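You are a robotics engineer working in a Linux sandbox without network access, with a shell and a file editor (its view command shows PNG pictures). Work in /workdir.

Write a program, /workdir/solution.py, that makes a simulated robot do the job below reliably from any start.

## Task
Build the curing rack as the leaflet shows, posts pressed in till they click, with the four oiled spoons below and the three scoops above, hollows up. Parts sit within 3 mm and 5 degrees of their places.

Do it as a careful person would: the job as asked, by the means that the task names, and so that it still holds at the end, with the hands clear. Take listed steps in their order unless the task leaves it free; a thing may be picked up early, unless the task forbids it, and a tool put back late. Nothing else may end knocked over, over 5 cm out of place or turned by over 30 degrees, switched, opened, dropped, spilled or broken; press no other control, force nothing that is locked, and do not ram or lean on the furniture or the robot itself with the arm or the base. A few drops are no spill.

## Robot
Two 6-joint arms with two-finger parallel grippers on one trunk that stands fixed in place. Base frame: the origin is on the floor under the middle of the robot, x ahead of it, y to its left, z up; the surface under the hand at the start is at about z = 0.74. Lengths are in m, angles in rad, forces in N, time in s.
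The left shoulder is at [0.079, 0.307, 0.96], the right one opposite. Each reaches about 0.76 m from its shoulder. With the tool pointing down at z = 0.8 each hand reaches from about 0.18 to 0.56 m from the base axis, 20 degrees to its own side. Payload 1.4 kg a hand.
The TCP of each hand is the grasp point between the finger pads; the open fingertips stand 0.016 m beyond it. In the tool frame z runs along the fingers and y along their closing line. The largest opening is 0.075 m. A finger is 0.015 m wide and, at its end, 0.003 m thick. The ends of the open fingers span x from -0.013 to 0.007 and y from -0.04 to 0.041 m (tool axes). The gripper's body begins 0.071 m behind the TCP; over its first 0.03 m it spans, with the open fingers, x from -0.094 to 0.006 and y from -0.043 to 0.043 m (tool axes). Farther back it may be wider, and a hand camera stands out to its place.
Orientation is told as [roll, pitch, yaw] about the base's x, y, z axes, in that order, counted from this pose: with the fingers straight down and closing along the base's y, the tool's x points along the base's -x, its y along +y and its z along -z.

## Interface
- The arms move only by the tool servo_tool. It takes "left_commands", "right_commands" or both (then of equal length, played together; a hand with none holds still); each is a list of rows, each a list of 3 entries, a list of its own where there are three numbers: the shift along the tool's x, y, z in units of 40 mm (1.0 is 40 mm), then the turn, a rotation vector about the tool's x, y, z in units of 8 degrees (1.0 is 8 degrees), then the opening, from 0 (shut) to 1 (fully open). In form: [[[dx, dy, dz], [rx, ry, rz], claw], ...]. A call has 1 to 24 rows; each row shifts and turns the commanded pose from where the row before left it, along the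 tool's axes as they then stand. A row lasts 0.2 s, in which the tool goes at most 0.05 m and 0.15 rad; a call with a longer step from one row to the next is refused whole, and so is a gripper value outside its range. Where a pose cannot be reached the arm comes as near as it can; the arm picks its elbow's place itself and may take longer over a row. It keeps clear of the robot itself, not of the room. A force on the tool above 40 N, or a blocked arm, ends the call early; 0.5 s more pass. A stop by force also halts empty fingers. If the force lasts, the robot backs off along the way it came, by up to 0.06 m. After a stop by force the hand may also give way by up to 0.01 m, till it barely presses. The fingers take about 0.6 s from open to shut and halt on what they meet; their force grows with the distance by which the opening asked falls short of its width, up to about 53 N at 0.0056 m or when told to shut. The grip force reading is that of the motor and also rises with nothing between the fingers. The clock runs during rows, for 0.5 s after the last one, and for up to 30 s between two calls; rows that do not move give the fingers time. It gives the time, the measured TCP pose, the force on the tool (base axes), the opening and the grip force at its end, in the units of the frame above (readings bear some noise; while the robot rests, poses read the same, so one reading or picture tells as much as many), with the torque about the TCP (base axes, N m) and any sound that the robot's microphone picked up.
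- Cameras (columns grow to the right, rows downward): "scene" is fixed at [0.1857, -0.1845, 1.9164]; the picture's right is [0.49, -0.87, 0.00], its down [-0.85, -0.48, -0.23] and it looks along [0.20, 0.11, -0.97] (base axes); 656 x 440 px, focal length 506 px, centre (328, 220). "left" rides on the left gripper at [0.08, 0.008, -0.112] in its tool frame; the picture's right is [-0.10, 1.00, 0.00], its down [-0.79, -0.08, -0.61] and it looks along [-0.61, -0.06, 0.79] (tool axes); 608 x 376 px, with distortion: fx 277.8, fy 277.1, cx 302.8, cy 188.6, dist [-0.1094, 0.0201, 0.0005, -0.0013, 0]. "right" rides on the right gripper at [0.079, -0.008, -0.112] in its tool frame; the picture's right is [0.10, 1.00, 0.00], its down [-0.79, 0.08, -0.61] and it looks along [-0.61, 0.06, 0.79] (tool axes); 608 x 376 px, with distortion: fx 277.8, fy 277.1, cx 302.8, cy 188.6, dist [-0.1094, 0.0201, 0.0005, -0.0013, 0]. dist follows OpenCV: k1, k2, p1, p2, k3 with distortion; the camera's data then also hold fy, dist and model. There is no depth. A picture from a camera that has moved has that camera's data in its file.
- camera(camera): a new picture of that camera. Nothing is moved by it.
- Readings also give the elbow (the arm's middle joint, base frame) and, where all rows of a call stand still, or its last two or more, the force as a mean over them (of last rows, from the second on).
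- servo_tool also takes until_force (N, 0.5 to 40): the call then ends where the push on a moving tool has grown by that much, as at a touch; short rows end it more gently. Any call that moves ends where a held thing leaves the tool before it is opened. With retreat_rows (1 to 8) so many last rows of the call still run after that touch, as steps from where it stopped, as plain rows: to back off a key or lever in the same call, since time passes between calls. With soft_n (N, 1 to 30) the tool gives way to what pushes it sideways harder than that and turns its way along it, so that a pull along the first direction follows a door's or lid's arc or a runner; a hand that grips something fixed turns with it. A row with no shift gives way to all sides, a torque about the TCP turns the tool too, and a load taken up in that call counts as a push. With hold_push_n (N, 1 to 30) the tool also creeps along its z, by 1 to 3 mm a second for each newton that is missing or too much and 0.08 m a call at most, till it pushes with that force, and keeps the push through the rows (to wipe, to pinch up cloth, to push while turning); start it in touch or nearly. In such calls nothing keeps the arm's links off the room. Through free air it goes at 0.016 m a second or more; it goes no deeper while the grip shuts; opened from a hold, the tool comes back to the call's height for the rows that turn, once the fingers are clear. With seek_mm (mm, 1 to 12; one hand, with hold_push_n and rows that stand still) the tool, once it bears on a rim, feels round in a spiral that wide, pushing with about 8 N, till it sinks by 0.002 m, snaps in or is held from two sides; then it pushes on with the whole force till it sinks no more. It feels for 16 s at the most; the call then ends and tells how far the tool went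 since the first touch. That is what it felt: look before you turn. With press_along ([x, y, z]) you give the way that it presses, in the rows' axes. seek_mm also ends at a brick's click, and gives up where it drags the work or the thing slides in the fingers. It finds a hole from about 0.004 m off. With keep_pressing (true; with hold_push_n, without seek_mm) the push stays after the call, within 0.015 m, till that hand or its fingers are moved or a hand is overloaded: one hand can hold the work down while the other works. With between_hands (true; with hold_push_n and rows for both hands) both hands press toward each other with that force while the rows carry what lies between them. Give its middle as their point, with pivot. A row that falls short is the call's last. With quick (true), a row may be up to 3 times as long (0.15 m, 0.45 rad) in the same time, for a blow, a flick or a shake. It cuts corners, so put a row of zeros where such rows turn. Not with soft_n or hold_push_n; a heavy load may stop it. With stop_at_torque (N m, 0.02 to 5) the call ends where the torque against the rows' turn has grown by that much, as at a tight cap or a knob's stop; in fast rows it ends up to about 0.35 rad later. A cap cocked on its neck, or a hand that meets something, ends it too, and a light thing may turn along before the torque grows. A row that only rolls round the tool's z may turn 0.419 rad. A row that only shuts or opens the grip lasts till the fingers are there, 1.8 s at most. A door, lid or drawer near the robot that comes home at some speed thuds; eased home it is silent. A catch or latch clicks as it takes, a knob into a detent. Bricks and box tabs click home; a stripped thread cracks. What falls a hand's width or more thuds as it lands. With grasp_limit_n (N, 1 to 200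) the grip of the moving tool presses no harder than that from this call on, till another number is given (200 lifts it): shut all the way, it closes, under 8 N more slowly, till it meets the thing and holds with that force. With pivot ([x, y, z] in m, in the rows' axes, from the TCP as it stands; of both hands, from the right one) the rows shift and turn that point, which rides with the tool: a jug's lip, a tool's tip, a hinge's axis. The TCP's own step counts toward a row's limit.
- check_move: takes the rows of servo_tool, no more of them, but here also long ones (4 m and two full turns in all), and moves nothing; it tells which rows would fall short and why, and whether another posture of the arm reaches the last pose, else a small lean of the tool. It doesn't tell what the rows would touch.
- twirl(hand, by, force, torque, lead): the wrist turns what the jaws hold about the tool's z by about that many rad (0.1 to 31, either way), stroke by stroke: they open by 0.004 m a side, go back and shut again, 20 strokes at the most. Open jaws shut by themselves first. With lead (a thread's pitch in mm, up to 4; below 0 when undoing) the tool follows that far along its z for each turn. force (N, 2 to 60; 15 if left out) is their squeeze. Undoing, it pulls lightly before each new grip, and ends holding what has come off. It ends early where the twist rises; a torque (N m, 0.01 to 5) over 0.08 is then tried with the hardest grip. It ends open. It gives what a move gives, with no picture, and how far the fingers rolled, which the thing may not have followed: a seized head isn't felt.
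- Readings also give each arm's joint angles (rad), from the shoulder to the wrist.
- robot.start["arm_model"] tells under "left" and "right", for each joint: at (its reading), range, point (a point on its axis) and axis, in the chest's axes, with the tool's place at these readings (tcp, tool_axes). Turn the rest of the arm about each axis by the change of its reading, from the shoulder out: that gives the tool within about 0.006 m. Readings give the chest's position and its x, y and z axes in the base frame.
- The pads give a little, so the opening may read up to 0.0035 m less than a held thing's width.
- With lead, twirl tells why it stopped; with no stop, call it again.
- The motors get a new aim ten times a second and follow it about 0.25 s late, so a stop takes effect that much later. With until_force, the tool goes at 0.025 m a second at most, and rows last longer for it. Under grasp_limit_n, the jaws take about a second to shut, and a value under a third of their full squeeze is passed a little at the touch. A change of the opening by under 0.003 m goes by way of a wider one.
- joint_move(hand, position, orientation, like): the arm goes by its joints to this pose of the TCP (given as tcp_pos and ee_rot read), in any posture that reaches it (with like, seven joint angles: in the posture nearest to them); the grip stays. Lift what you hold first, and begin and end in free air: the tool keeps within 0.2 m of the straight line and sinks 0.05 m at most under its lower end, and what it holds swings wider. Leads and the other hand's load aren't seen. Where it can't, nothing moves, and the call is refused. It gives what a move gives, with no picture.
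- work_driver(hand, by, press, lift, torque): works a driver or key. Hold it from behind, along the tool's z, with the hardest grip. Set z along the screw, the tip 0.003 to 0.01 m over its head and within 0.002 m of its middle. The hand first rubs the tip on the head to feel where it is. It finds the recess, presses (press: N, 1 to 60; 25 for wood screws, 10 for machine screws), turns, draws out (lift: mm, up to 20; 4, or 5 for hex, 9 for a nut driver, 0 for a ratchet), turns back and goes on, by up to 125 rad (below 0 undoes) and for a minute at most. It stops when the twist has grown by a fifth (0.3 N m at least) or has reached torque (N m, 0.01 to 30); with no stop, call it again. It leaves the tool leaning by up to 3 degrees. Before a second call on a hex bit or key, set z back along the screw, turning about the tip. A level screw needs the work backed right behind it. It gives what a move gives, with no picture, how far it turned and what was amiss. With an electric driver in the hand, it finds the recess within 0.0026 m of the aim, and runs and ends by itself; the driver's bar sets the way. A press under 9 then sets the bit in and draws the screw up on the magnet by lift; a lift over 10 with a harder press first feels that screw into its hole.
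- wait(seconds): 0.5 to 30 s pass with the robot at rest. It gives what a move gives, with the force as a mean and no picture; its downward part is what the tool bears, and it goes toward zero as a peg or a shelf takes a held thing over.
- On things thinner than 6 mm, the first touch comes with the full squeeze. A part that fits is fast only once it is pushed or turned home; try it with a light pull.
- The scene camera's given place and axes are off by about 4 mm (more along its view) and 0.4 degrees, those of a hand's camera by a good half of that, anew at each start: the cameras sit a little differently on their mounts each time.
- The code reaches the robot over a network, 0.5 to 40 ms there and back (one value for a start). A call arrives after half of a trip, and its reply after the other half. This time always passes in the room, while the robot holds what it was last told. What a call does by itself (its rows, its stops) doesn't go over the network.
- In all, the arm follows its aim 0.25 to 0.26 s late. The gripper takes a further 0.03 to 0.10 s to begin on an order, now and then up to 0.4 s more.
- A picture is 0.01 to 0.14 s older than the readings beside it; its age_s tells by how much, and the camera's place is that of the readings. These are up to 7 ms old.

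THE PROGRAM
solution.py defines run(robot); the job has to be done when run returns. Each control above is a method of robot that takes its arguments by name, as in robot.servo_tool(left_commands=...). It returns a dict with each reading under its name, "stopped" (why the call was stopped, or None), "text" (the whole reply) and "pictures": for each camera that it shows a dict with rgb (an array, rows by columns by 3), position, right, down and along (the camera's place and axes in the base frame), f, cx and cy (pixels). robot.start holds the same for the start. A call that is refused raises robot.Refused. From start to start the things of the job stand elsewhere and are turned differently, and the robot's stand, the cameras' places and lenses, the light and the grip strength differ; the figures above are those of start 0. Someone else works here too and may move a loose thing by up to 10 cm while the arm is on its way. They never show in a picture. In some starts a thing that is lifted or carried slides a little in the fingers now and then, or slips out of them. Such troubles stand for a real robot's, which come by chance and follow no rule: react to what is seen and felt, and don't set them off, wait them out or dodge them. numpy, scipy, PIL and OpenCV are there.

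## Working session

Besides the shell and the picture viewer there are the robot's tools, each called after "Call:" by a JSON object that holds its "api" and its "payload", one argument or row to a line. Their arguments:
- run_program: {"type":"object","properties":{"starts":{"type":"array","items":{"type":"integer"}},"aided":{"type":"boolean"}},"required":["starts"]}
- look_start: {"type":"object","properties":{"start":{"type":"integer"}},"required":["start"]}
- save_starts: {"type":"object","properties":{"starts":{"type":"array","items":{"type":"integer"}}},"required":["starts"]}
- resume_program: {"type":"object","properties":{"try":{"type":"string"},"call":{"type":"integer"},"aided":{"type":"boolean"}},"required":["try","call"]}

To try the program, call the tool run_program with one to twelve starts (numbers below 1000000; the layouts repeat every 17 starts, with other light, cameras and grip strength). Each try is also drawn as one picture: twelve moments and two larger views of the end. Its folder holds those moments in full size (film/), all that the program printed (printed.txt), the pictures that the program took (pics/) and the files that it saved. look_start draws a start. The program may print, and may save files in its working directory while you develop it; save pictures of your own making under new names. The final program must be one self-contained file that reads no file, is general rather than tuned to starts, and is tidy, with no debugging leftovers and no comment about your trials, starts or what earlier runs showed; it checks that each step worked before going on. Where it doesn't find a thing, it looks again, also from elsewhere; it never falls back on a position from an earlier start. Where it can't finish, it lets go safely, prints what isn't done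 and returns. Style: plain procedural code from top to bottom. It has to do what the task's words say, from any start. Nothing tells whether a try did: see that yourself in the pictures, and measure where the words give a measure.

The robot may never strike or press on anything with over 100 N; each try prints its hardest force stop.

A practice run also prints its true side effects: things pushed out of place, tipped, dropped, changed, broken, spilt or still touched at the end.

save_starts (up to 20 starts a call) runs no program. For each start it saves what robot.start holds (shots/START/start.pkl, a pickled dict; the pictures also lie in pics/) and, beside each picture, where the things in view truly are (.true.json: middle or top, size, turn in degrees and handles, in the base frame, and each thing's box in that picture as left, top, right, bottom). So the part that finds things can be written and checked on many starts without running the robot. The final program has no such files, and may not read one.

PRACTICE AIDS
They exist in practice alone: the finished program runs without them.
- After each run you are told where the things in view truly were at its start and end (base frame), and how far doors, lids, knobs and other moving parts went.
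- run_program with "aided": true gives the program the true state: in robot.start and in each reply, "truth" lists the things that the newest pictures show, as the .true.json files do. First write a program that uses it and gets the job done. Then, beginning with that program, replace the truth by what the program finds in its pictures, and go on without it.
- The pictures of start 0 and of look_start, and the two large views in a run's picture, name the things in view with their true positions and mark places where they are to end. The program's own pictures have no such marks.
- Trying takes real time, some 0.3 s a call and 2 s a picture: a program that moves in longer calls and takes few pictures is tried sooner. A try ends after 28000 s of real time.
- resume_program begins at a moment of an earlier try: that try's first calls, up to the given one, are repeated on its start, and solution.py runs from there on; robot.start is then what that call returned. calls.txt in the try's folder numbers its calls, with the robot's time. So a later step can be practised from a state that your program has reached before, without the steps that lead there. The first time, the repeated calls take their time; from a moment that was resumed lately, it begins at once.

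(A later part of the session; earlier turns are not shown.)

```bash
cd /workdir; cat src/80_handle.py
```

```text
# ---------------------------------------------------------------- handling parts

HOVER = 4.0
COMB_SWING_SIGMA = np.array([0.5, 0, 1, 0, 4 * DEG, 0])
MOST_LEAN = 2.2
PRESS_FORCES = ((7, 11, 15, 19, 23), (9, 14, 19, 24, 29), (14, 21, 27, 33))
END_ON_BIAS = 0.6  # a scoop lies so much farther along than the hand's camera makes it seem


def way_up(pose):
    """The steepest way in which open fingers at a tool pose draw off what lies between them."""
    return unit([0, 0, 1] - pose[2, 1] * pose[:3, 1] - abs(pose[2, 1]) * pose[:3, 2])


def rise(state, hand, least):
    """Goes up out of a contact by at least so much, and on till the hand and its load are clear."""
    tool = state["tools"][hand]
    if not tool["held"] and abs(tool["pose"][2, 1]) > 0.15:
        slide(state, hand, shift(*25 * way_up(tool["pose"])) @ tool["pose"], 8, False)
    start = tool["pose"]
    column = straight(tool, start, shift(z=130) @ start)
    heights = joint_frames(true_base(tool), column)[-1][:, 2, 3] - start[2, 3]
    clear = (heights >= least) & (margins(state, tool, column) > 9)
    height = heights[clear.argmax()] if clear.any() else min(heights[-1], least + 60)
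    slide(state, hand, shift(z=3) @ start, 8, False)
    slide(state, hand, shift(z=height) @ start, 12, False)


def grasp(state, choice):
    """Shuts a hand on a thing. Gives the poses that it may have in the tool; none if it was missed."""
    hand, thing = choice["hand"], choice["thing"]
    tool, kind, planned = state["tools"][hand], thing["kind"], world_pose(thing) @ choice["grip"]

    def over(height):
        return shift(*height * way_up(planned)) @ world_pose(thing) @ choice["grip"]

    def still_there():
        view = look(state, hand, [thing])
        if is_among(thing, state["things"]) and not thing["fast"] and belied(state, thing, view):
            state["missed"].append(planned)
            forget(state, thing)
        change = twist_of(inverse(planned) @ over(0))
        return is_among(thing, state["things"]) and length(change / np.repeat([6, 12 * DEG], 3)) < 1

    top = apply(world_pose(thing), SHAPES[kind]["corners"])[:, 2].max()
    height = min(top + 30 - planned[2, 3], 60)
    if not travel(state, hand, over(height), choice["opening"]):
        state["missed"].append(planned)
        return []
    if not still_there():
        return []
    slide(state, hand, over(height - 5))
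    arrived = slide(state, hand, over(0), until_force=24) and still_there() and aligned(tool, over(0), 2, 4)
    if arrived:
        settle(state, hand, over(0), 1.5)
    if arrived and length(miss(tool, over(0))) < 5:
        set_claw(state, hand, 0)
        if choice["widths"][0] < tool["opening"] < choice["widths"][1]:
            found = inverse(tool["pose"]) @ world_pose(thing)
            poses = [squared(found, choice, share) for share in np.linspace(1, 0, 1 + int(choice["skew"] / 12))]
            set_pose(state, thing, tool["pose"] @ poses[0], tool, GRIP_SIGMA, tool["pose"])
            if kind in CARVED:
                loosen(state, thing, np.array([0.5, 0.5, 1.5, 6 * DEG, 2 * DEG, 2 * DEG]))
            if choice["skew"]:
                loosen(state, thing, (5 if by_the_bowl(choice) else 2.5) * GRIP_SIGMA, tool["pose"])
            tool["held"] = thing
            return poses + [pose @ shift(z=POST_LENGTH) @ turn(0, np.pi) for pose in poses if thing["tumbled"]]
        allow_for_a_move(state, thing)
        if tool["opening"] < SHUT and not thing["fast"]:
            forget(state, thing)
        set_claw(state, hand, choice["opening"])
    state["missed"].append(planned)
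    rise(state, hand, height)
    return []


def leave(state, hand, pose):
    """Goes down towards a tool pose till the load meets something and lets go of it. It then counts as lost."""
    tool = state["tools"][hand]
    slide(state, hand, pose, 8, until_force=18)
    set_claw(state, hand, tool["opening"] + 12)
    forget(state, tool["held"])
    tool["held"] = None
    rise(state, hand, 60)


def pick(state, choice):
    """Picks a thing up and looks how it sits in the hand. Tells whether the hand holds it."""
    hand, thing = choice["hand"], choice["thing"]
    hole = hole_of(state, thing) if thing["kind"] == "post" else None
    poses, place = grasp(state, choice), state["tools"][hand]["pose"]
    if poses:
        thing.update(fast=False, doubtful=by_the_bowl(choice))
        if hole:
            unplug(state, hand, hole)
        rise(state, hand, 30)
    if not holds(state, hand):
        return False
    if len(poses) > 1:
        view, fits = photograph(state, hand), []
        for pose in poses:
            thing["pose"] = pose
            fits.append(measure(state, thing, view, size_sigma=0.012))
        thing["pose"] = poses[np.argmax([support_of(fit) ** 2 * evidence_of(fit) for fit in fits])]
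    if belied(state, thing, look(state, hand, [thing])):
        state["missed"].append(place)
        thing["doubtful"] = True
    return holds(state, hand)


def let_go(state, hand, goal):
    """Opens the hand on a thing that is down at a goal, rises and looks how it sits."""
    tool = state["tools"][hand]
    thing, pose = tool["held"], goal_pose(goal)
    sigma = np.array([1.2, 1.2, 1.2, 2 * DEG, 2 * DEG, 2 * DEG])
    if not goal["threaded"]:
        pose = shift(*(world_pose(thing) - pose)[:2, 3]) @ pose
        sigma[[2, 4]] = 0.4, 0.5 * DEG
    elif thing["kind"] == "post":
        pose = shift(z=POST_TRAVEL * (not thing["fast"])) @ pose
        sigma *= [0.25, 0.25, 0.35, 0.6, 0.6, 0] if thing["fast"] else 1
    elif thing["fast"]:
        sigma *= [0.7, 0.7, 0.35, 0.25, 0.25, 0.25]
    else:
        pose = world_pose(thing)
    set_claw(state, hand, tool["opening"] + 10)
    tool["held"] = None
    set_pose(state, thing, pose, goal["parent"], sigma)
    if goal["parent"]:
        loosen(state, state["board"], NUDGE_SIGMA / 4)
    for post in posts_through(state, goal):
        allow_for_a_move(state, post, 0.3)
    rise(state, hand, 35)
    if goal.get("leant") or thing["doubtful"] and not goal["parent"]:
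        forget(state, thing)
    look(state, hand, [thing, state["board"]])


def lean(post):
    """How far the top of a post on the board stands off the vertical through its hole, in the board's axes."""
    spots = np.array(POST_SPOTS)
    return (post["pose"] @ [0, 0, POST_LENGTH, 1])[:2] - spots[length(spots - post["pose"][:2, 3]).argmin()]


def posts_through(state, goal):
    """The posts onto which a part is threaded at a goal."""
    if not goal["threaded"] or goal["kind"] == "post":
        return []
    holes = apply(goal["pose"], np.array(SHAPES[goal["kind"]]["holes"])[:, :3])
    return [post for post in things_of(state, "post")
            if post["parent"] is goal["parent"] and length(holes[:, :2] - post["pose"][:2, 3]).min() < 10]


def over_posts(state, goal):
    """A goal moved sideways till the part's holes are over the tops of its posts, which may lean."""
    posts = posts_through(state, goal)
    if not posts:
        return goal
    leans, middle = np.array([lean(post) for post in posts]), goal["pose"][:3, 3]
    arms = np.array([post["pose"][0, 3] - middle[0] for post in posts])
    yaw = arms @ leans[:, 1] / (arms @ arms) if len(posts) > 1 else 0
    return dict(goal, pose=shift(*leans.mean(0)) @ shift(*middle) @ turn(2, yaw) @ shift(*-middle) @ goal["pose"])


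def leaning(posts):
    """Those of the posts that lean too far for a part to be threaded on."""
    return [post for post in posts if length(lean(post)) > MOST_LEAN * (1 + 0.25 * post["failures"])]


def carry_pose(tool, goal, height):
    """The tool pose that has the load so high over a goal."""
    return shift(z=height) @ goal_pose(goal) @ inverse(tool["held"]["pose"])


def height_over(thing, goal):
    """How high a thing is over a goal; for a comb, at its higher end."""
    ends = np.array([[-122, 0, 0], [122, 0, 0]]) * (thing["kind"] in COMBS)
    return apply(world_pose(thing) - goal_pose(goal), ends)[:, 2].max()


def line_up(state, hand, goal, height):
    """Looks and corrects till the load hangs at a height over a goal. Tells whether it does."""
    tool = state["tools"][hand]
    within = {"spacer": 1.2, "spoon": 0.9}.get(goal["kind"], 0.7) if goal["parent"] else 3.0
    for attempt in range(5):
        if not holds(state, hand):
            return False
        look(state, hand, [tool["held"], state["board"]])
        pose = carry_pose(tool, over_posts(state, goal), height)
        if state["board"]["adrift"] or reach_for(tool, pose)[1] < 0.02 or length(miss(tool, pose)[:2]) > 25:
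            return False
        if aligned(tool, pose, within, 1.1 + 0.3 * attempt):
            return True
        settle(state, hand, pose, within)
    return False


def feel(state, hand, goal):
    """How high the load is over a goal while it may be bearing on something, which bends the arm."""
    tool = state["tools"][hand]
    unsettle(state, tool, size=4)
    if tool["held"]["kind"] in COMBS:
        loosen(state, tool["held"], COMB_SWING_SIGMA, tool["pose"])
    look(state, hand, [tool["held"], state["board"]])
    unsettle(state, tool)
    return height_over(tool["held"], goal)


def engage(state, hand, goal):
    """Gets a post into its hole, or a comb or spacer onto the posts. Tells whether it is in."""
    tool = state["tools"][hand]
    thing, entry = tool["held"], goal["entry"]
    stages = {"post": [(8, 2.5)], "spacer": [(11, 5)]}.get(goal["kind"], [(10, 4.5), (22, 12)])
    for attempt in range(5 if thing["kind"] == "post" else 2):
        aimed = dict(goal, pose=shift(*state["random"].normal(0, 1.2 * (attempt > 1), 2)) @ goal["pose"])
        allow_for_a_move(state, thing, 0.15)
        if not line_up(state, hand, aimed, entry + HOVER):
            return False
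        aimed = over_posts(state, aimed)
        for depth, enough in stages:
            lower(state, hand, carry_pose(tool, aimed, entry - depth))
            if not holds(state, hand):
                return False
            if not thing["fast"] and not is_in(state, hand, aimed, enough):
                break
        else:
            return True
        if thing["kind"] == "post":
            allow_for_a_move(state, thing, 0.3)
            touch(state, thing, world_pose(thing)[:3, 3], BOARD_TOP)
            look(state, hand)
            if thing["fast"] or height_over(thing, goal) < entry - 4:
                return True
        slide(state, hand, carry_pose(tool, aimed, max(height_over(thing, goal), entry)), 5, False)
        slide(state, hand, carry_pose(tool, aimed, entry + 12), 8, False)
        for post in posts_through(state, goal):
            allow_for_a_move(state, post, 0.5)
    return False


def is_in(state, hand, goal, depth):
    """Whether the load has gone so deep into its hole or onto its posts, and not down beside them."""
    tool = state["tools"][hand]
    height = feel(state, hand, goal)
    return -4 < height < goal["entry"] - depth and length(miss(tool, carry_pose(tool, goal, 0))[:2]) < 4.5


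def is_rooted(state, hand, goal):
    """Whether the post in the hand is well down in its hole. If so, the hole tells how it has swung in the fingers."""
    post = state["tools"][hand]["held"]
    allow_for_a_move(state, post, 0.4)
    height, foot = feel(state, hand, goal), shift(*world_pose(post)[:3, 3])
    offset = (goal_pose(goal) - foot)[:2, 3]
    if height > goal["entry"] - 5 or length(offset) > 20:
        return False
    rows = jacobian(state, post, foot) - jacobian(state, goal["parent"], foot)
    fuse(state, rows, np.diag([1.0, 1, 0, 0, 0, 0]), np.r_[offset, 0, 0, 0, 0])
    return True


def press(state, hand, goal, forces):
    """Pushes the post in the hand home with growing force, keeping it upright, till it clicks or goes askew."""
    tool = state["tools"][hand]
    pose = carry_pose(tool, goal, POST_TRAVEL - 1)
    angles = reach_for(tool, pose)[0]
    give = levers(joint_frames(true_base(tool), angles), goal_pose(goal)[:3, 3])[:, 2] / STIFFNESS
    for force in forces:
        pushed = drive(state, hand, [angles - force * give], 10, False)
        if not pushed or tool["held"]["fast"] or length(miss(tool, pose)[:2]) > 4.5:
            break
    if holds(state, hand):
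        drive(state, hand, [reach_for(tool, carry_pose(tool, goal, 0))[0]], 10, False)


def stand_upright(state, hand, goal):
    """Turns the post in the hand about its foot, which is in its hole, till it stands upright."""
    post = state["tools"][hand]["held"]
    allow_for_a_move(state, post, 0.2)
    look(state, hand, [post, state["board"]])
    pinch = [0, 0, inverse(post["pose"])[2, 3], 1]
    for _ in range(4):
        off = ((world_pose(post) - goal_pose(goal)) @ pinch)[:3]
        if length(off[:2]) < 0.6 or not nudge(state, hand, [0, 0, 0], 0.8 * np.cross(off, [0, 0, 1]) / pinch[2]):
            break


def seat(state, hand, goal):
    """Presses the post in the hand home, if the goal says so, and stands it upright. Tells whether it is still in."""
    post = state["tools"][hand]["held"]
    for forces in PRESS_FORCES:
        if goal["press"] and not post["fast"]:
            press(state, hand, goal, forces)
        if not holds(state, hand) or not (post["fast"] or is_rooted(state, hand, goal)):
            return False
        stand_upright(state, hand, goal)
        if not holds(state, hand) or post["fast"] or not goal["press"]:
            break
    return holds(state, hand)


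def hole_of(state, post):
    """The goal in whose hole a post stands, if any."""
    return next((goal for goal in job_steps(state["board"])[0] if max(misplacement(post, goal)) < 15), None)


def reseat(state, post):
    """Grips a post that leans or is loose in its hole, seats it there and looks at it from two sides."""
    goal, (_, choice) = hole_of(state, post), easiest_pick(state, post)
    post["failures"] += 1
    if goal and choice and grasp(state, choice):
        seat(state, choice["hand"], goal)
        if holds(state, choice["hand"]):
            let_go(state, choice["hand"], goal)
    look_at(state, middle_of(post), 2, 200, [post])


def plug(state, hand, goal):
    """Sets the post in the hand into a hole and seats it. Tells whether it is in."""
    if not engage(state, hand, goal):
        return False
    slide(state, hand, carry_pose(state["tools"][hand], goal, POST_TRAVEL), 8, False)
    return holds(state, hand) and seat(state, hand, goal)


def unplug(state, hand, goal):
    """Draws a loose post out of its hole upright and in short steps; askew, it would jam and lift the board."""
    tool = state["tools"][hand]
    stand_upright(state, hand, goal)
    pose = shift(z=goal["entry"]) @ tool["pose"]
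    for _ in range(10):
        x, y, z = miss(tool, pose)
        if z > 0 or not nudge(state, hand, [-x / 2, -y / 2, 3], -0.5 * askew(tool, pose, 0.4)):
            break


def thread(state, hand, goal):
    """Slides the comb or spacer in the hand down the posts. Tells whether it is on them."""
    tool = state["tools"][hand]
    if not engage(state, hand, goal):
        return False
    for _ in range(3):
        slide(state, hand, carry_pose(tool, goal, 0), 8, False, until_force=24)
        if not holds(state, hand):
            return False
        height = feel(state, hand, goal)
        if height < 8:
            tool["held"]["fast"] = True
            break
        slide(state, hand, carry_pose(tool, goal, height), 5, False)
    return holds(state, hand)


def lay(state, hand, goal):
    """Lowers the thing in the hand onto the table, the board or its notches. Tells whether it is down."""
    tool = state["tools"][hand]
    bedded = goal["parent"] and goal["kind"] in CARVED
    if bedded and goal["kind"] == "scoop":
        goal = dict(goal, pose=goal["pose"] @ shift(-END_ON_BIAS))
    if not line_up(state, hand, goal, goal["entry"] + HOVER):
        return False
    for _ in range(3):
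        if bedded:
            lower(state, hand, carry_pose(tool, goal, 3.5))
            if not line_up(state, hand, goal, 3.5):
                return False
        lower(state, hand, carry_pose(tool, goal, 0))
        if not bedded or not holds(state, hand) or length(miss(tool, carry_pose(tool, goal, 0))[:2]) < 1.2:
            break
    return holds(state, hand) and feel(state, hand, goal) < 9


def put(state, hand, goal):
    """Sets the thing in the hand down at a goal and lets go. Tells whether it did."""
    tool = state["tools"][hand]
    thing = tool["held"]
    if not travel(state, hand, carry_pose(tool, goal, goal["entry"] + 14)) or not holds(state, hand):
        return False
    if not (lay if not goal["threaded"] else plug if thing["kind"] == "post" else thread)(state, hand, goal):
        if tool["held"] and height_over(thing, goal) < goal["entry"] + 2:
            rise(state, hand, 20)
        return False
    let_go(state, hand, goal)
    return True


def deliver(state, hand, goal):
    """Takes the thing in the hand to its goal, or to a stopover if this grip won't do."""
    tool = state["tools"][hand]
    thing, badly_held, reluctance = tool["held"], tool["held"]["doubtful"], 0
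    for _ in range(6):
        if state["board"]["adrift"]:
            look_for(state, None)
        if not holds(state, hand):
            return
        grip, place = inverse(thing["pose"])[None], goal
        costs = put_costs(state, hand, thing, goal, grip, 4)[0] + (np.inf if badly_held else 0)
        if costs.min() + reluctance > REGRIP_COST + 8:
            cost, _, _, spot = plan_stopover(state, thing, goal, [(hand, grip, np.zeros(1))])
            if cost + REGRIP_COST < costs.min() + reluctance:
                place, costs = spot, put_costs(state, hand, thing, spot, grip, 4)[0]
        if costs.min() == np.inf:
            break
        costs += state["random"].uniform(0, min(reluctance, 4), len(costs))
        if put(state, hand, dict(place, pose=place["pose"] @ GRIPS[thing["kind"]]["spins"][costs.argmin()])):
            return
        posts = posts_through(state, place)
        thing["doubtful"] |= thing["kind"] in COMBS
        for post in posts:
            look_at(state, middle_of(post), 2, 200, [post])
        reluctance += 40 if leaning(posts) else 12
    set_aside(state, hand)


def set_aside(state, hand):
    """Puts the load down on any free spot of the table."""
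    tool = state["tools"][hand]
    for _ in range(3):
        if not holds(state, hand):
            return
        thing = tool["held"]
        cost, spot = plan_set_down(state, hand, thing, inverse(thing["pose"]), tool["opening"])
        if cost < np.inf:
            put(state, hand, spot)
    if holds(state, hand):
        leave(state, hand, shift(z=-lowest_point(thing["kind"], world_pose(thing))[2]) @ tool["pose"])
```

```bash
cd /workdir; cat src/90_run.py; cat src/build.sh 2>/dev/null || cat build.sh; cat dev/hook.py
```

```text
# ---------------------------------------------------------------- the job

BEDDED_SIGMA = np.array([2.5, 0.8, 0.2, 1.5 * DEG, 0.3 * DEG, 1 * DEG])


def misplacement(thing, goal):
    """How far a thing is from sitting at a goal: the distance of its middle, and the angle in degrees."""
    shape, offsets = SHAPES[goal["kind"]], inverse(goal_pose(goal) @ GRIPS[goal["kind"]]["spins"]) @ world_pose(thing)
    angles = Rotation.from_matrix(offsets[:, :3, :3]).magnitude()
    offset, middle = offsets[angles.argmin()], (shape["low"] + shape["high"]) / 2
    angle = np.arccos(min(offset[2, 2], 1)) if goal["kind"] in ("post", "spacer") else angles.min()
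    return length(apply(offset, middle[None])[0] - middle), angle / DEG


def is_done(state, goal):
    """Whether a part sits at a goal. Parts on the posts cannot be off by a little, so they get more leeway."""
    thing = occupant(state, goal, 15)
    if thing is None or goal["kind"] == "post":
        return bool(thing and thing["fast"])
    distance, angle = misplacement(thing, goal)
    limits = np.array([4.5, 9] if goal["threaded"] else [1.9, 3.6]) * (1 + 0.12 * min(thing["failures"], 4))
    return distance < limits[0] and angle < limits[1]


def confirm(state, thing):
    """Looks at a thing from close by. If it doesn't show where it should, it is lost."""
    thing["seen"] = False
    look_at(state, middle_of(thing), 2, 210, [thing])
    if is_among(thing, state["things"]) and not thing["seen"]:
        forget(state, thing)


def inspect(state, parts):
    """Looks at parts on the rack from afar, and closer at a comb, spoon or scoop that didn't show."""
    kind = parts[0]["kind"]
    for part in parts:
        part["seen"] = False
        if kind in CARVED:
            part["fast"] = False
            loosen(state, part, BEDDED_SIGMA)
    middle = np.mean([middle_of(part) for part in parts], 0)
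    look_at(state, middle, 2 if kind in CARVED + ("post",) else 1, focus=parts)
    for part in parts:
        if kind in CARVED + COMBS and is_among(part, state["things"]) and not part["seen"]:
            confirm(state, part)


def do_step(state, goals):
    """Puts the parts of one step of the leaflet in place and checks them. Tells whether they all sit well."""
    kind = goals[0]["kind"]
    for _ in range(3 * len(goals) + 8):
        if state["lost"] or state["board"]["adrift"] or kind in missing(state):
            look_for(state, kind)
        parts = [part for part in (occupant(state, goal, 15) for goal in goals) if part]
        done = sum(is_done(state, goal) for goal in goals)
        if done == len(goals) or kind in CARVED and done < len(parts):
            inspect(state, parts)
        waiting = [goal for goal in goals if not is_done(state, goal)]
        if not waiting:
            for goal in goals:
                occupant(state, goal, 15)["fast"] = True
            return True
        if not all(is_among(part, state["things"]) for part in parts):
            continue
        waiting.sort(key=lambda goal: kind == "post" or occupant(state, goal, 15) is None)
        for post in leaning(posts_through(state, waiting[0])):
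            reseat(state, post)
        settled = [occupant(state, goal, 15) for goal in goals if is_done(state, goal)]
        things = [thing for thing in things_of(state, kind) if not is_among(thing, settled)]
        misplaced = occupant(state, waiting[0], 15)
        if misplaced and kind == "post" and hole_of(state, misplaced):
            reseat(state, misplaced)
            continue
        if misplaced:
            things = [misplaced]
            misplaced["failures"] += 1
        choice = plan_fetch(state, things, waiting) if things else None
        if choice is None:
            for thing in things[:2]:
                confirm(state, thing)
        elif pick(state, choice):
            deliver(state, choice["hand"], waiting[0])
        else:
            choice["thing"]["failures"] += 1
    return False


def urgent_pick(state, thing, step):
    """How to pick up a thing that the rack will stand over or before by a step of the leaflet; else None."""
    cost, choice = easiest_pick(state, thing)
    later, points = with_rack(state, step), apply(world_pose(thing), LOAD_BALLS[thing["kind"]][:, :3])
    covered = room(later, points, 0.0, state["things"])[0] < min(10, room(state, points, 0.0, state["things"])[0])
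    return choice if covered or easiest_pick(later, thing)[0] > cost + 6 else None


def clear_the_way(state):
    """Moves the parts that will be hard to get at once the rack stands."""
    for step, goals in list(enumerate(job_steps(state["board"])))[1:]:
        kind = goals[0]["kind"]
        for _ in range(5):
            if state["lost"] or kind in missing(state):
                look_for(state, kind)
            choice = next(filter(None, (urgent_pick(state, thing, step) for thing in things_of(state, kind))), None)
            if choice is None:
                break
            if pick(state, choice):
                set_aside(state, choice["hand"])


def run(robot):
    state = new_state(robot)
    for hand, tool in state["tools"].items():
        drive(state, hand, [reach_for(tool, PARK[hand])[0]], 45)
    views = survey(state)
    if not take_stock(state, views):
        views = survey(state)
        if not take_stock(state, views):
            print("Nothing is done: the board was not found.")
            return
    if missing(state):
        find_parts(state, views, True)
    map_obstacles(state, views)
    take_readings(state, state["reply"])
    clear_the_way(state)
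    posts, bowl_comb, handle_comb, spoons, spacers, *upper_tier = job_steps(state["board"])
    # The spoons come twice, so that they are checked once more before the upper tier covers them.
    steps = [posts, bowl_comb, handle_comb, spoons, spacers, spoons] + upper_tier
    while steps and do_step(state, steps[0]):
        steps.pop(0)
    for hand in SIDE:
        park(state, hand)
    if state["popped"]:
        steps.insert(0, posts)
    undone = dict.fromkeys(goals[0]["kind"] for goals in steps)
    print("These steps are not done: " + ", ".join(undone) + "." if undone else "The rack is built.")
#!/bin/sh
# final: ./build.sh ; development: ./build.sh hook.py
cd /workdir; cat src/[0-9]*.py > dev/sol.py; cp dev/sol.py solution.py; [ -n "$1" ] && cat dev/$1 >> solution.py; true


# ---- development only
import pickle as _pk, time as _tm, sys as _sys, os as _os, traceback as _tb
np.set_printoptions(precision=1, suppress=True, linewidth=200)
_CAP = 2800
_N = dict(calls=0, looks=0, f=None, t=0)
def _say(*a): print(f"[{_N['calls']} {_N['t']:.0f}s]", *a, file=_N['f'], flush=True)
class _Rec:
    def __init__(s, r):
        s.r = r; s.start = r.start; s.Refused = r.Refused; s.f = open('log.pkl', 'wb'); s.put('start', {}, r.start)
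    def put(s, name, kw, rep):
        rep = dict(rep); rep.pop('text', None) if name == 'camera' else None
        rep['pictures'] = {c: dict(p, rgb=cv2.imencode('.png', p['rgb'], [cv2.IMWRITE_PNG_COMPRESSION, 1])[1]) for c, p in rep.get('pictures', {}).items()}
        _pk.dump((name, kw, rep), s.f); s.f.flush()
    def __getattr__(s, name):
        def f(**kw):
            rep = getattr(s.r, name)(**kw); s.put(name, kw, rep); _N['calls'] += 1; _N['t'] = rep.get('time', _N['t'])
            if _N['t'] > _CAP: raise TimeoutError('cap')
            if rep.get('stopped'): _say('   STOPPED', rep['stopped'])
            if rep.get('heard'): _say('   HEARD', rep['heard'])
            for l in rep.get('text', '').split('\n'):
                if 'out of reach' in l.lower(): _say('   TEXT', l[:200])
            return rep
        return f
def _dump(state, fn, *more):
    _pk.dump((dict(state, robot=None, reply={k: v for k, v in state['reply'].items() if k != 'pictures'}, **({} if fn.startswith('ck') else dict(field=None, table=None, heights=None))),) + more, open(fn, 'wb'))
def _tw(P): t = twist_of(P); return np.r_[t[:3], t[3:] / DEG]
def _wrap(name):
    def deco(g):
        f = globals()[name]; globals()[name] = lambda *a, **k: g(f, *a, **k)
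    return deco
@_wrap('look')
def _(f, state, hand, focus=()):
    before = [(t, t['pose']) for t in focus]; tp = state['tools'][hand]['pose']; _N['looks'] += 1
    n = _N['calls'] + 1; _dump(state, f"lk/{n}.pkl", hand, list(focus))
    v = f(state, hand, focus); n, _N['calls'] = _N['calls'], n
    _say('  look', hand, 'tool', _tw(inverse(tp) @ state['tools'][hand]['pose']), *[f"{t['kind']} {_tw(inverse(p) @ t['pose'])}" for t, p in before])
    im = cv2.resize(v['rgb'].clip(0, 255).astype('u1')[:, :, ::-1], None, fx=1.5, fy=1.5, interpolation=cv2.INTER_CUBIC)
    sc = stage(state, v); cam = world_pose(state['tools'][hand]['camera'])
    for i in range(len(sc)):
        e = outline(sc, i, v, cam, 120)
        if e is not None:
            pl, w = edge_peaks(v, e, 3)
            for p, k in zip(e['pixels'], (w * np.exp(-.5 * (pl / .8) ** 2)).max(1)):
                cv2.circle(im, tuple(int(x) for x in np.round(((p + .5) * 1.5 - .5) * 8)), 6, (255, 80, 0) if k > .4 else (0, 0, 255), -1, cv2.LINE_AA, 3)
    cv2.imwrite(f"lk/{_N['calls']}.jpg", im); _N['calls'] = n
    return v
@_wrap('forget')
def _(f, state, thing): _say('  FORGET', thing['kind'], world_pose(thing)[:3, 3]); return f(state, thing)
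@_wrap('settle')
def _(f, state, hand, pose, *a):
    T = state['tools'][hand]; m0 = miss(T, pose); c0 = _N['calls']; _N['quiet'] = 1; f(state, hand, pose, *a); _N['quiet'] = 0
    _say('    settle', m0, '->', miss(T, pose), twist_of(T['pose'] @ inverse(pose))[3:] / DEG, 'n', _N['calls'] - c0, f"e{T['angles'][2]:.2f}")
@_wrap('lower')
def _(f, state, hand, pose):
    T = state['tools'][hand]; m0 = miss(T, pose); _N['quiet'] = 1; r = f(state, hand, pose); _N['quiet'] = 0
    _say('    lower', m0, '->', miss(T, pose), twist_of(T['pose'] @ inverse(pose))[3:] / DEG, 'F', np.array(state['reply'][hand + '_wrist_force'])); return r
@_wrap('slide')
def _(f, state, hand, pose, *a, **k):
    r = f(state, hand, pose, *a, **k); T = state['tools'][hand]
    if _N.get('quiet'): return r
    _say('    slide', pose[:3, 3], 'err', T['pose'][:3, 3] - pose[:3, 3], _tw(inverse(pose) @ T['pose'])[3:], 'F', np.array(state['reply'][hand + '_wrist_force'])); return r
@_wrap('travel')
def _(f, state, hand, pose, *a):
    r = f(state, hand, pose, *a); _say('  travel', hand, pose[:3, 3], r, 'err', state['tools'][hand]['pose'][:3, 3] - pose[:3, 3]); return r
@_wrap('set_claw')
def _(f, state, hand, opening, **k):
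    r = f(state, hand, opening, **k); _say('    claw', round(opening, 1), '->', round(state['tools'][hand]['opening'], 1)); return r
@_wrap('plan_fetch')
def _(f, state, things, goals):
    _dump(state, f"ck{_N['calls']}.pkl"); r = f(state, things, goals)
    if r is None: _say('PLAN NONE', goals[0]['kind'])
    else:
        P = world_pose(r['thing']) @ r['grip']
        _say('PLAN', goals[0]['kind'], goals[0]['pose'][:3, 3], r['hand'], 'at', P[:3, 3], f"tilt {np.arccos(-P[2, 2]) / DEG:.0f} pinch {r['pinch']} w {r['widths'][1]:.1f} cost {r['cost']:.1f} skew {r['skew']:.0f} roll {np.arcsin(P[2, 1]) / DEG:.0f}")
    return r
@_wrap('press')
def _(f, state, hand, goal, forces):
    d = globals()['drive']; T = state['tools'][hand]; p0 = goal_pose(goal)
    def dd(*a, **k):
        r = d(*a, **k); _say('    press', _tw(inverse(p0) @ world_pose(T['held'])), 'F', np.array(state['reply'][hand + '_wrist_force'])); return r
    globals()['drive'] = dd
    try: return f(state, hand, goal, forces)
    finally: globals()['drive'] = d
@_wrap('feel')
def _(f, state, hand, goal):
    r = f(state, hand, goal); _say(f'   feel {r:.1f} of {goal["entry"]}', _tw(inverse(goal_pose(goal)) @ world_pose(state['tools'][hand]['held']))); return r
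@_wrap('put')
def _(f, state, hand, goal):
    t = state['tools'][hand]['held']; r = f(state, hand, goal)
    _say(' put', r, goal['kind'], 'board' if goal['parent'] else 'table', goal['pose'][:3, 3], 'off', np.array(misplacement(t, goal)), 'fast' * t['fast']); return r
@_wrap('do_step')
def _(f, state, goals):
    r = f(state, goals); _say('STEP', goals[0]['kind'], r, *[np.array(misplacement(occupant(state, g, 15), g)) for g in goals if occupant(state, g, 15)]); return r
@_wrap('identify')
def _(f, state, views):
    m = missing(state); f(state, views); _say('IDENTIFY', len(views), m, '->', missing(state))
@_wrap('map_obstacles')
def _(f, state, views):
    f(state, views); _say('SURVEY missing', missing(state))
for _n in ('back_off', 'inspect', 'leave', 'pick', 'reseat', 'unplug', 'is_rooted', 'clear_the_way', 'engage', 'line_up', 'set_aside', 'thread', 'lay', 'plug'):
    @_wrap(_n)
    def _(f, *a, _n=_n):
        r = f(*a); _say(' ' + _n, r); return r
@_wrap('stand_upright')
def _(f, state, hand, goal):
    t = state['tools'][hand]['held']; a = _tw(inverse(goal_pose(goal)) @ world_pose(t)); f(state, hand, goal); _say('   upright', a, '->', _tw(inverse(goal_pose(goal)) @ world_pose(t)))
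@_wrap('leaning')
def _(f, posts):
    r = f(posts)
    if posts: _say('  leans', *[lean(p) for p in posts], len(r))
    return r
_run = run
def run(robot):
    cv2.setNumThreads(1); _os.makedirs('lk', exist_ok=True); _N['f'] = open('trace.txt', 'w')
    try: _run(_Rec(robot))
    except Exception: _say(_tb.format_exc()); print(_tb.format_exc()[-150:])
    print('cpu', round(_tm.process_time()), 'calls', _N['calls'], 'looks', _N['looks'])
```

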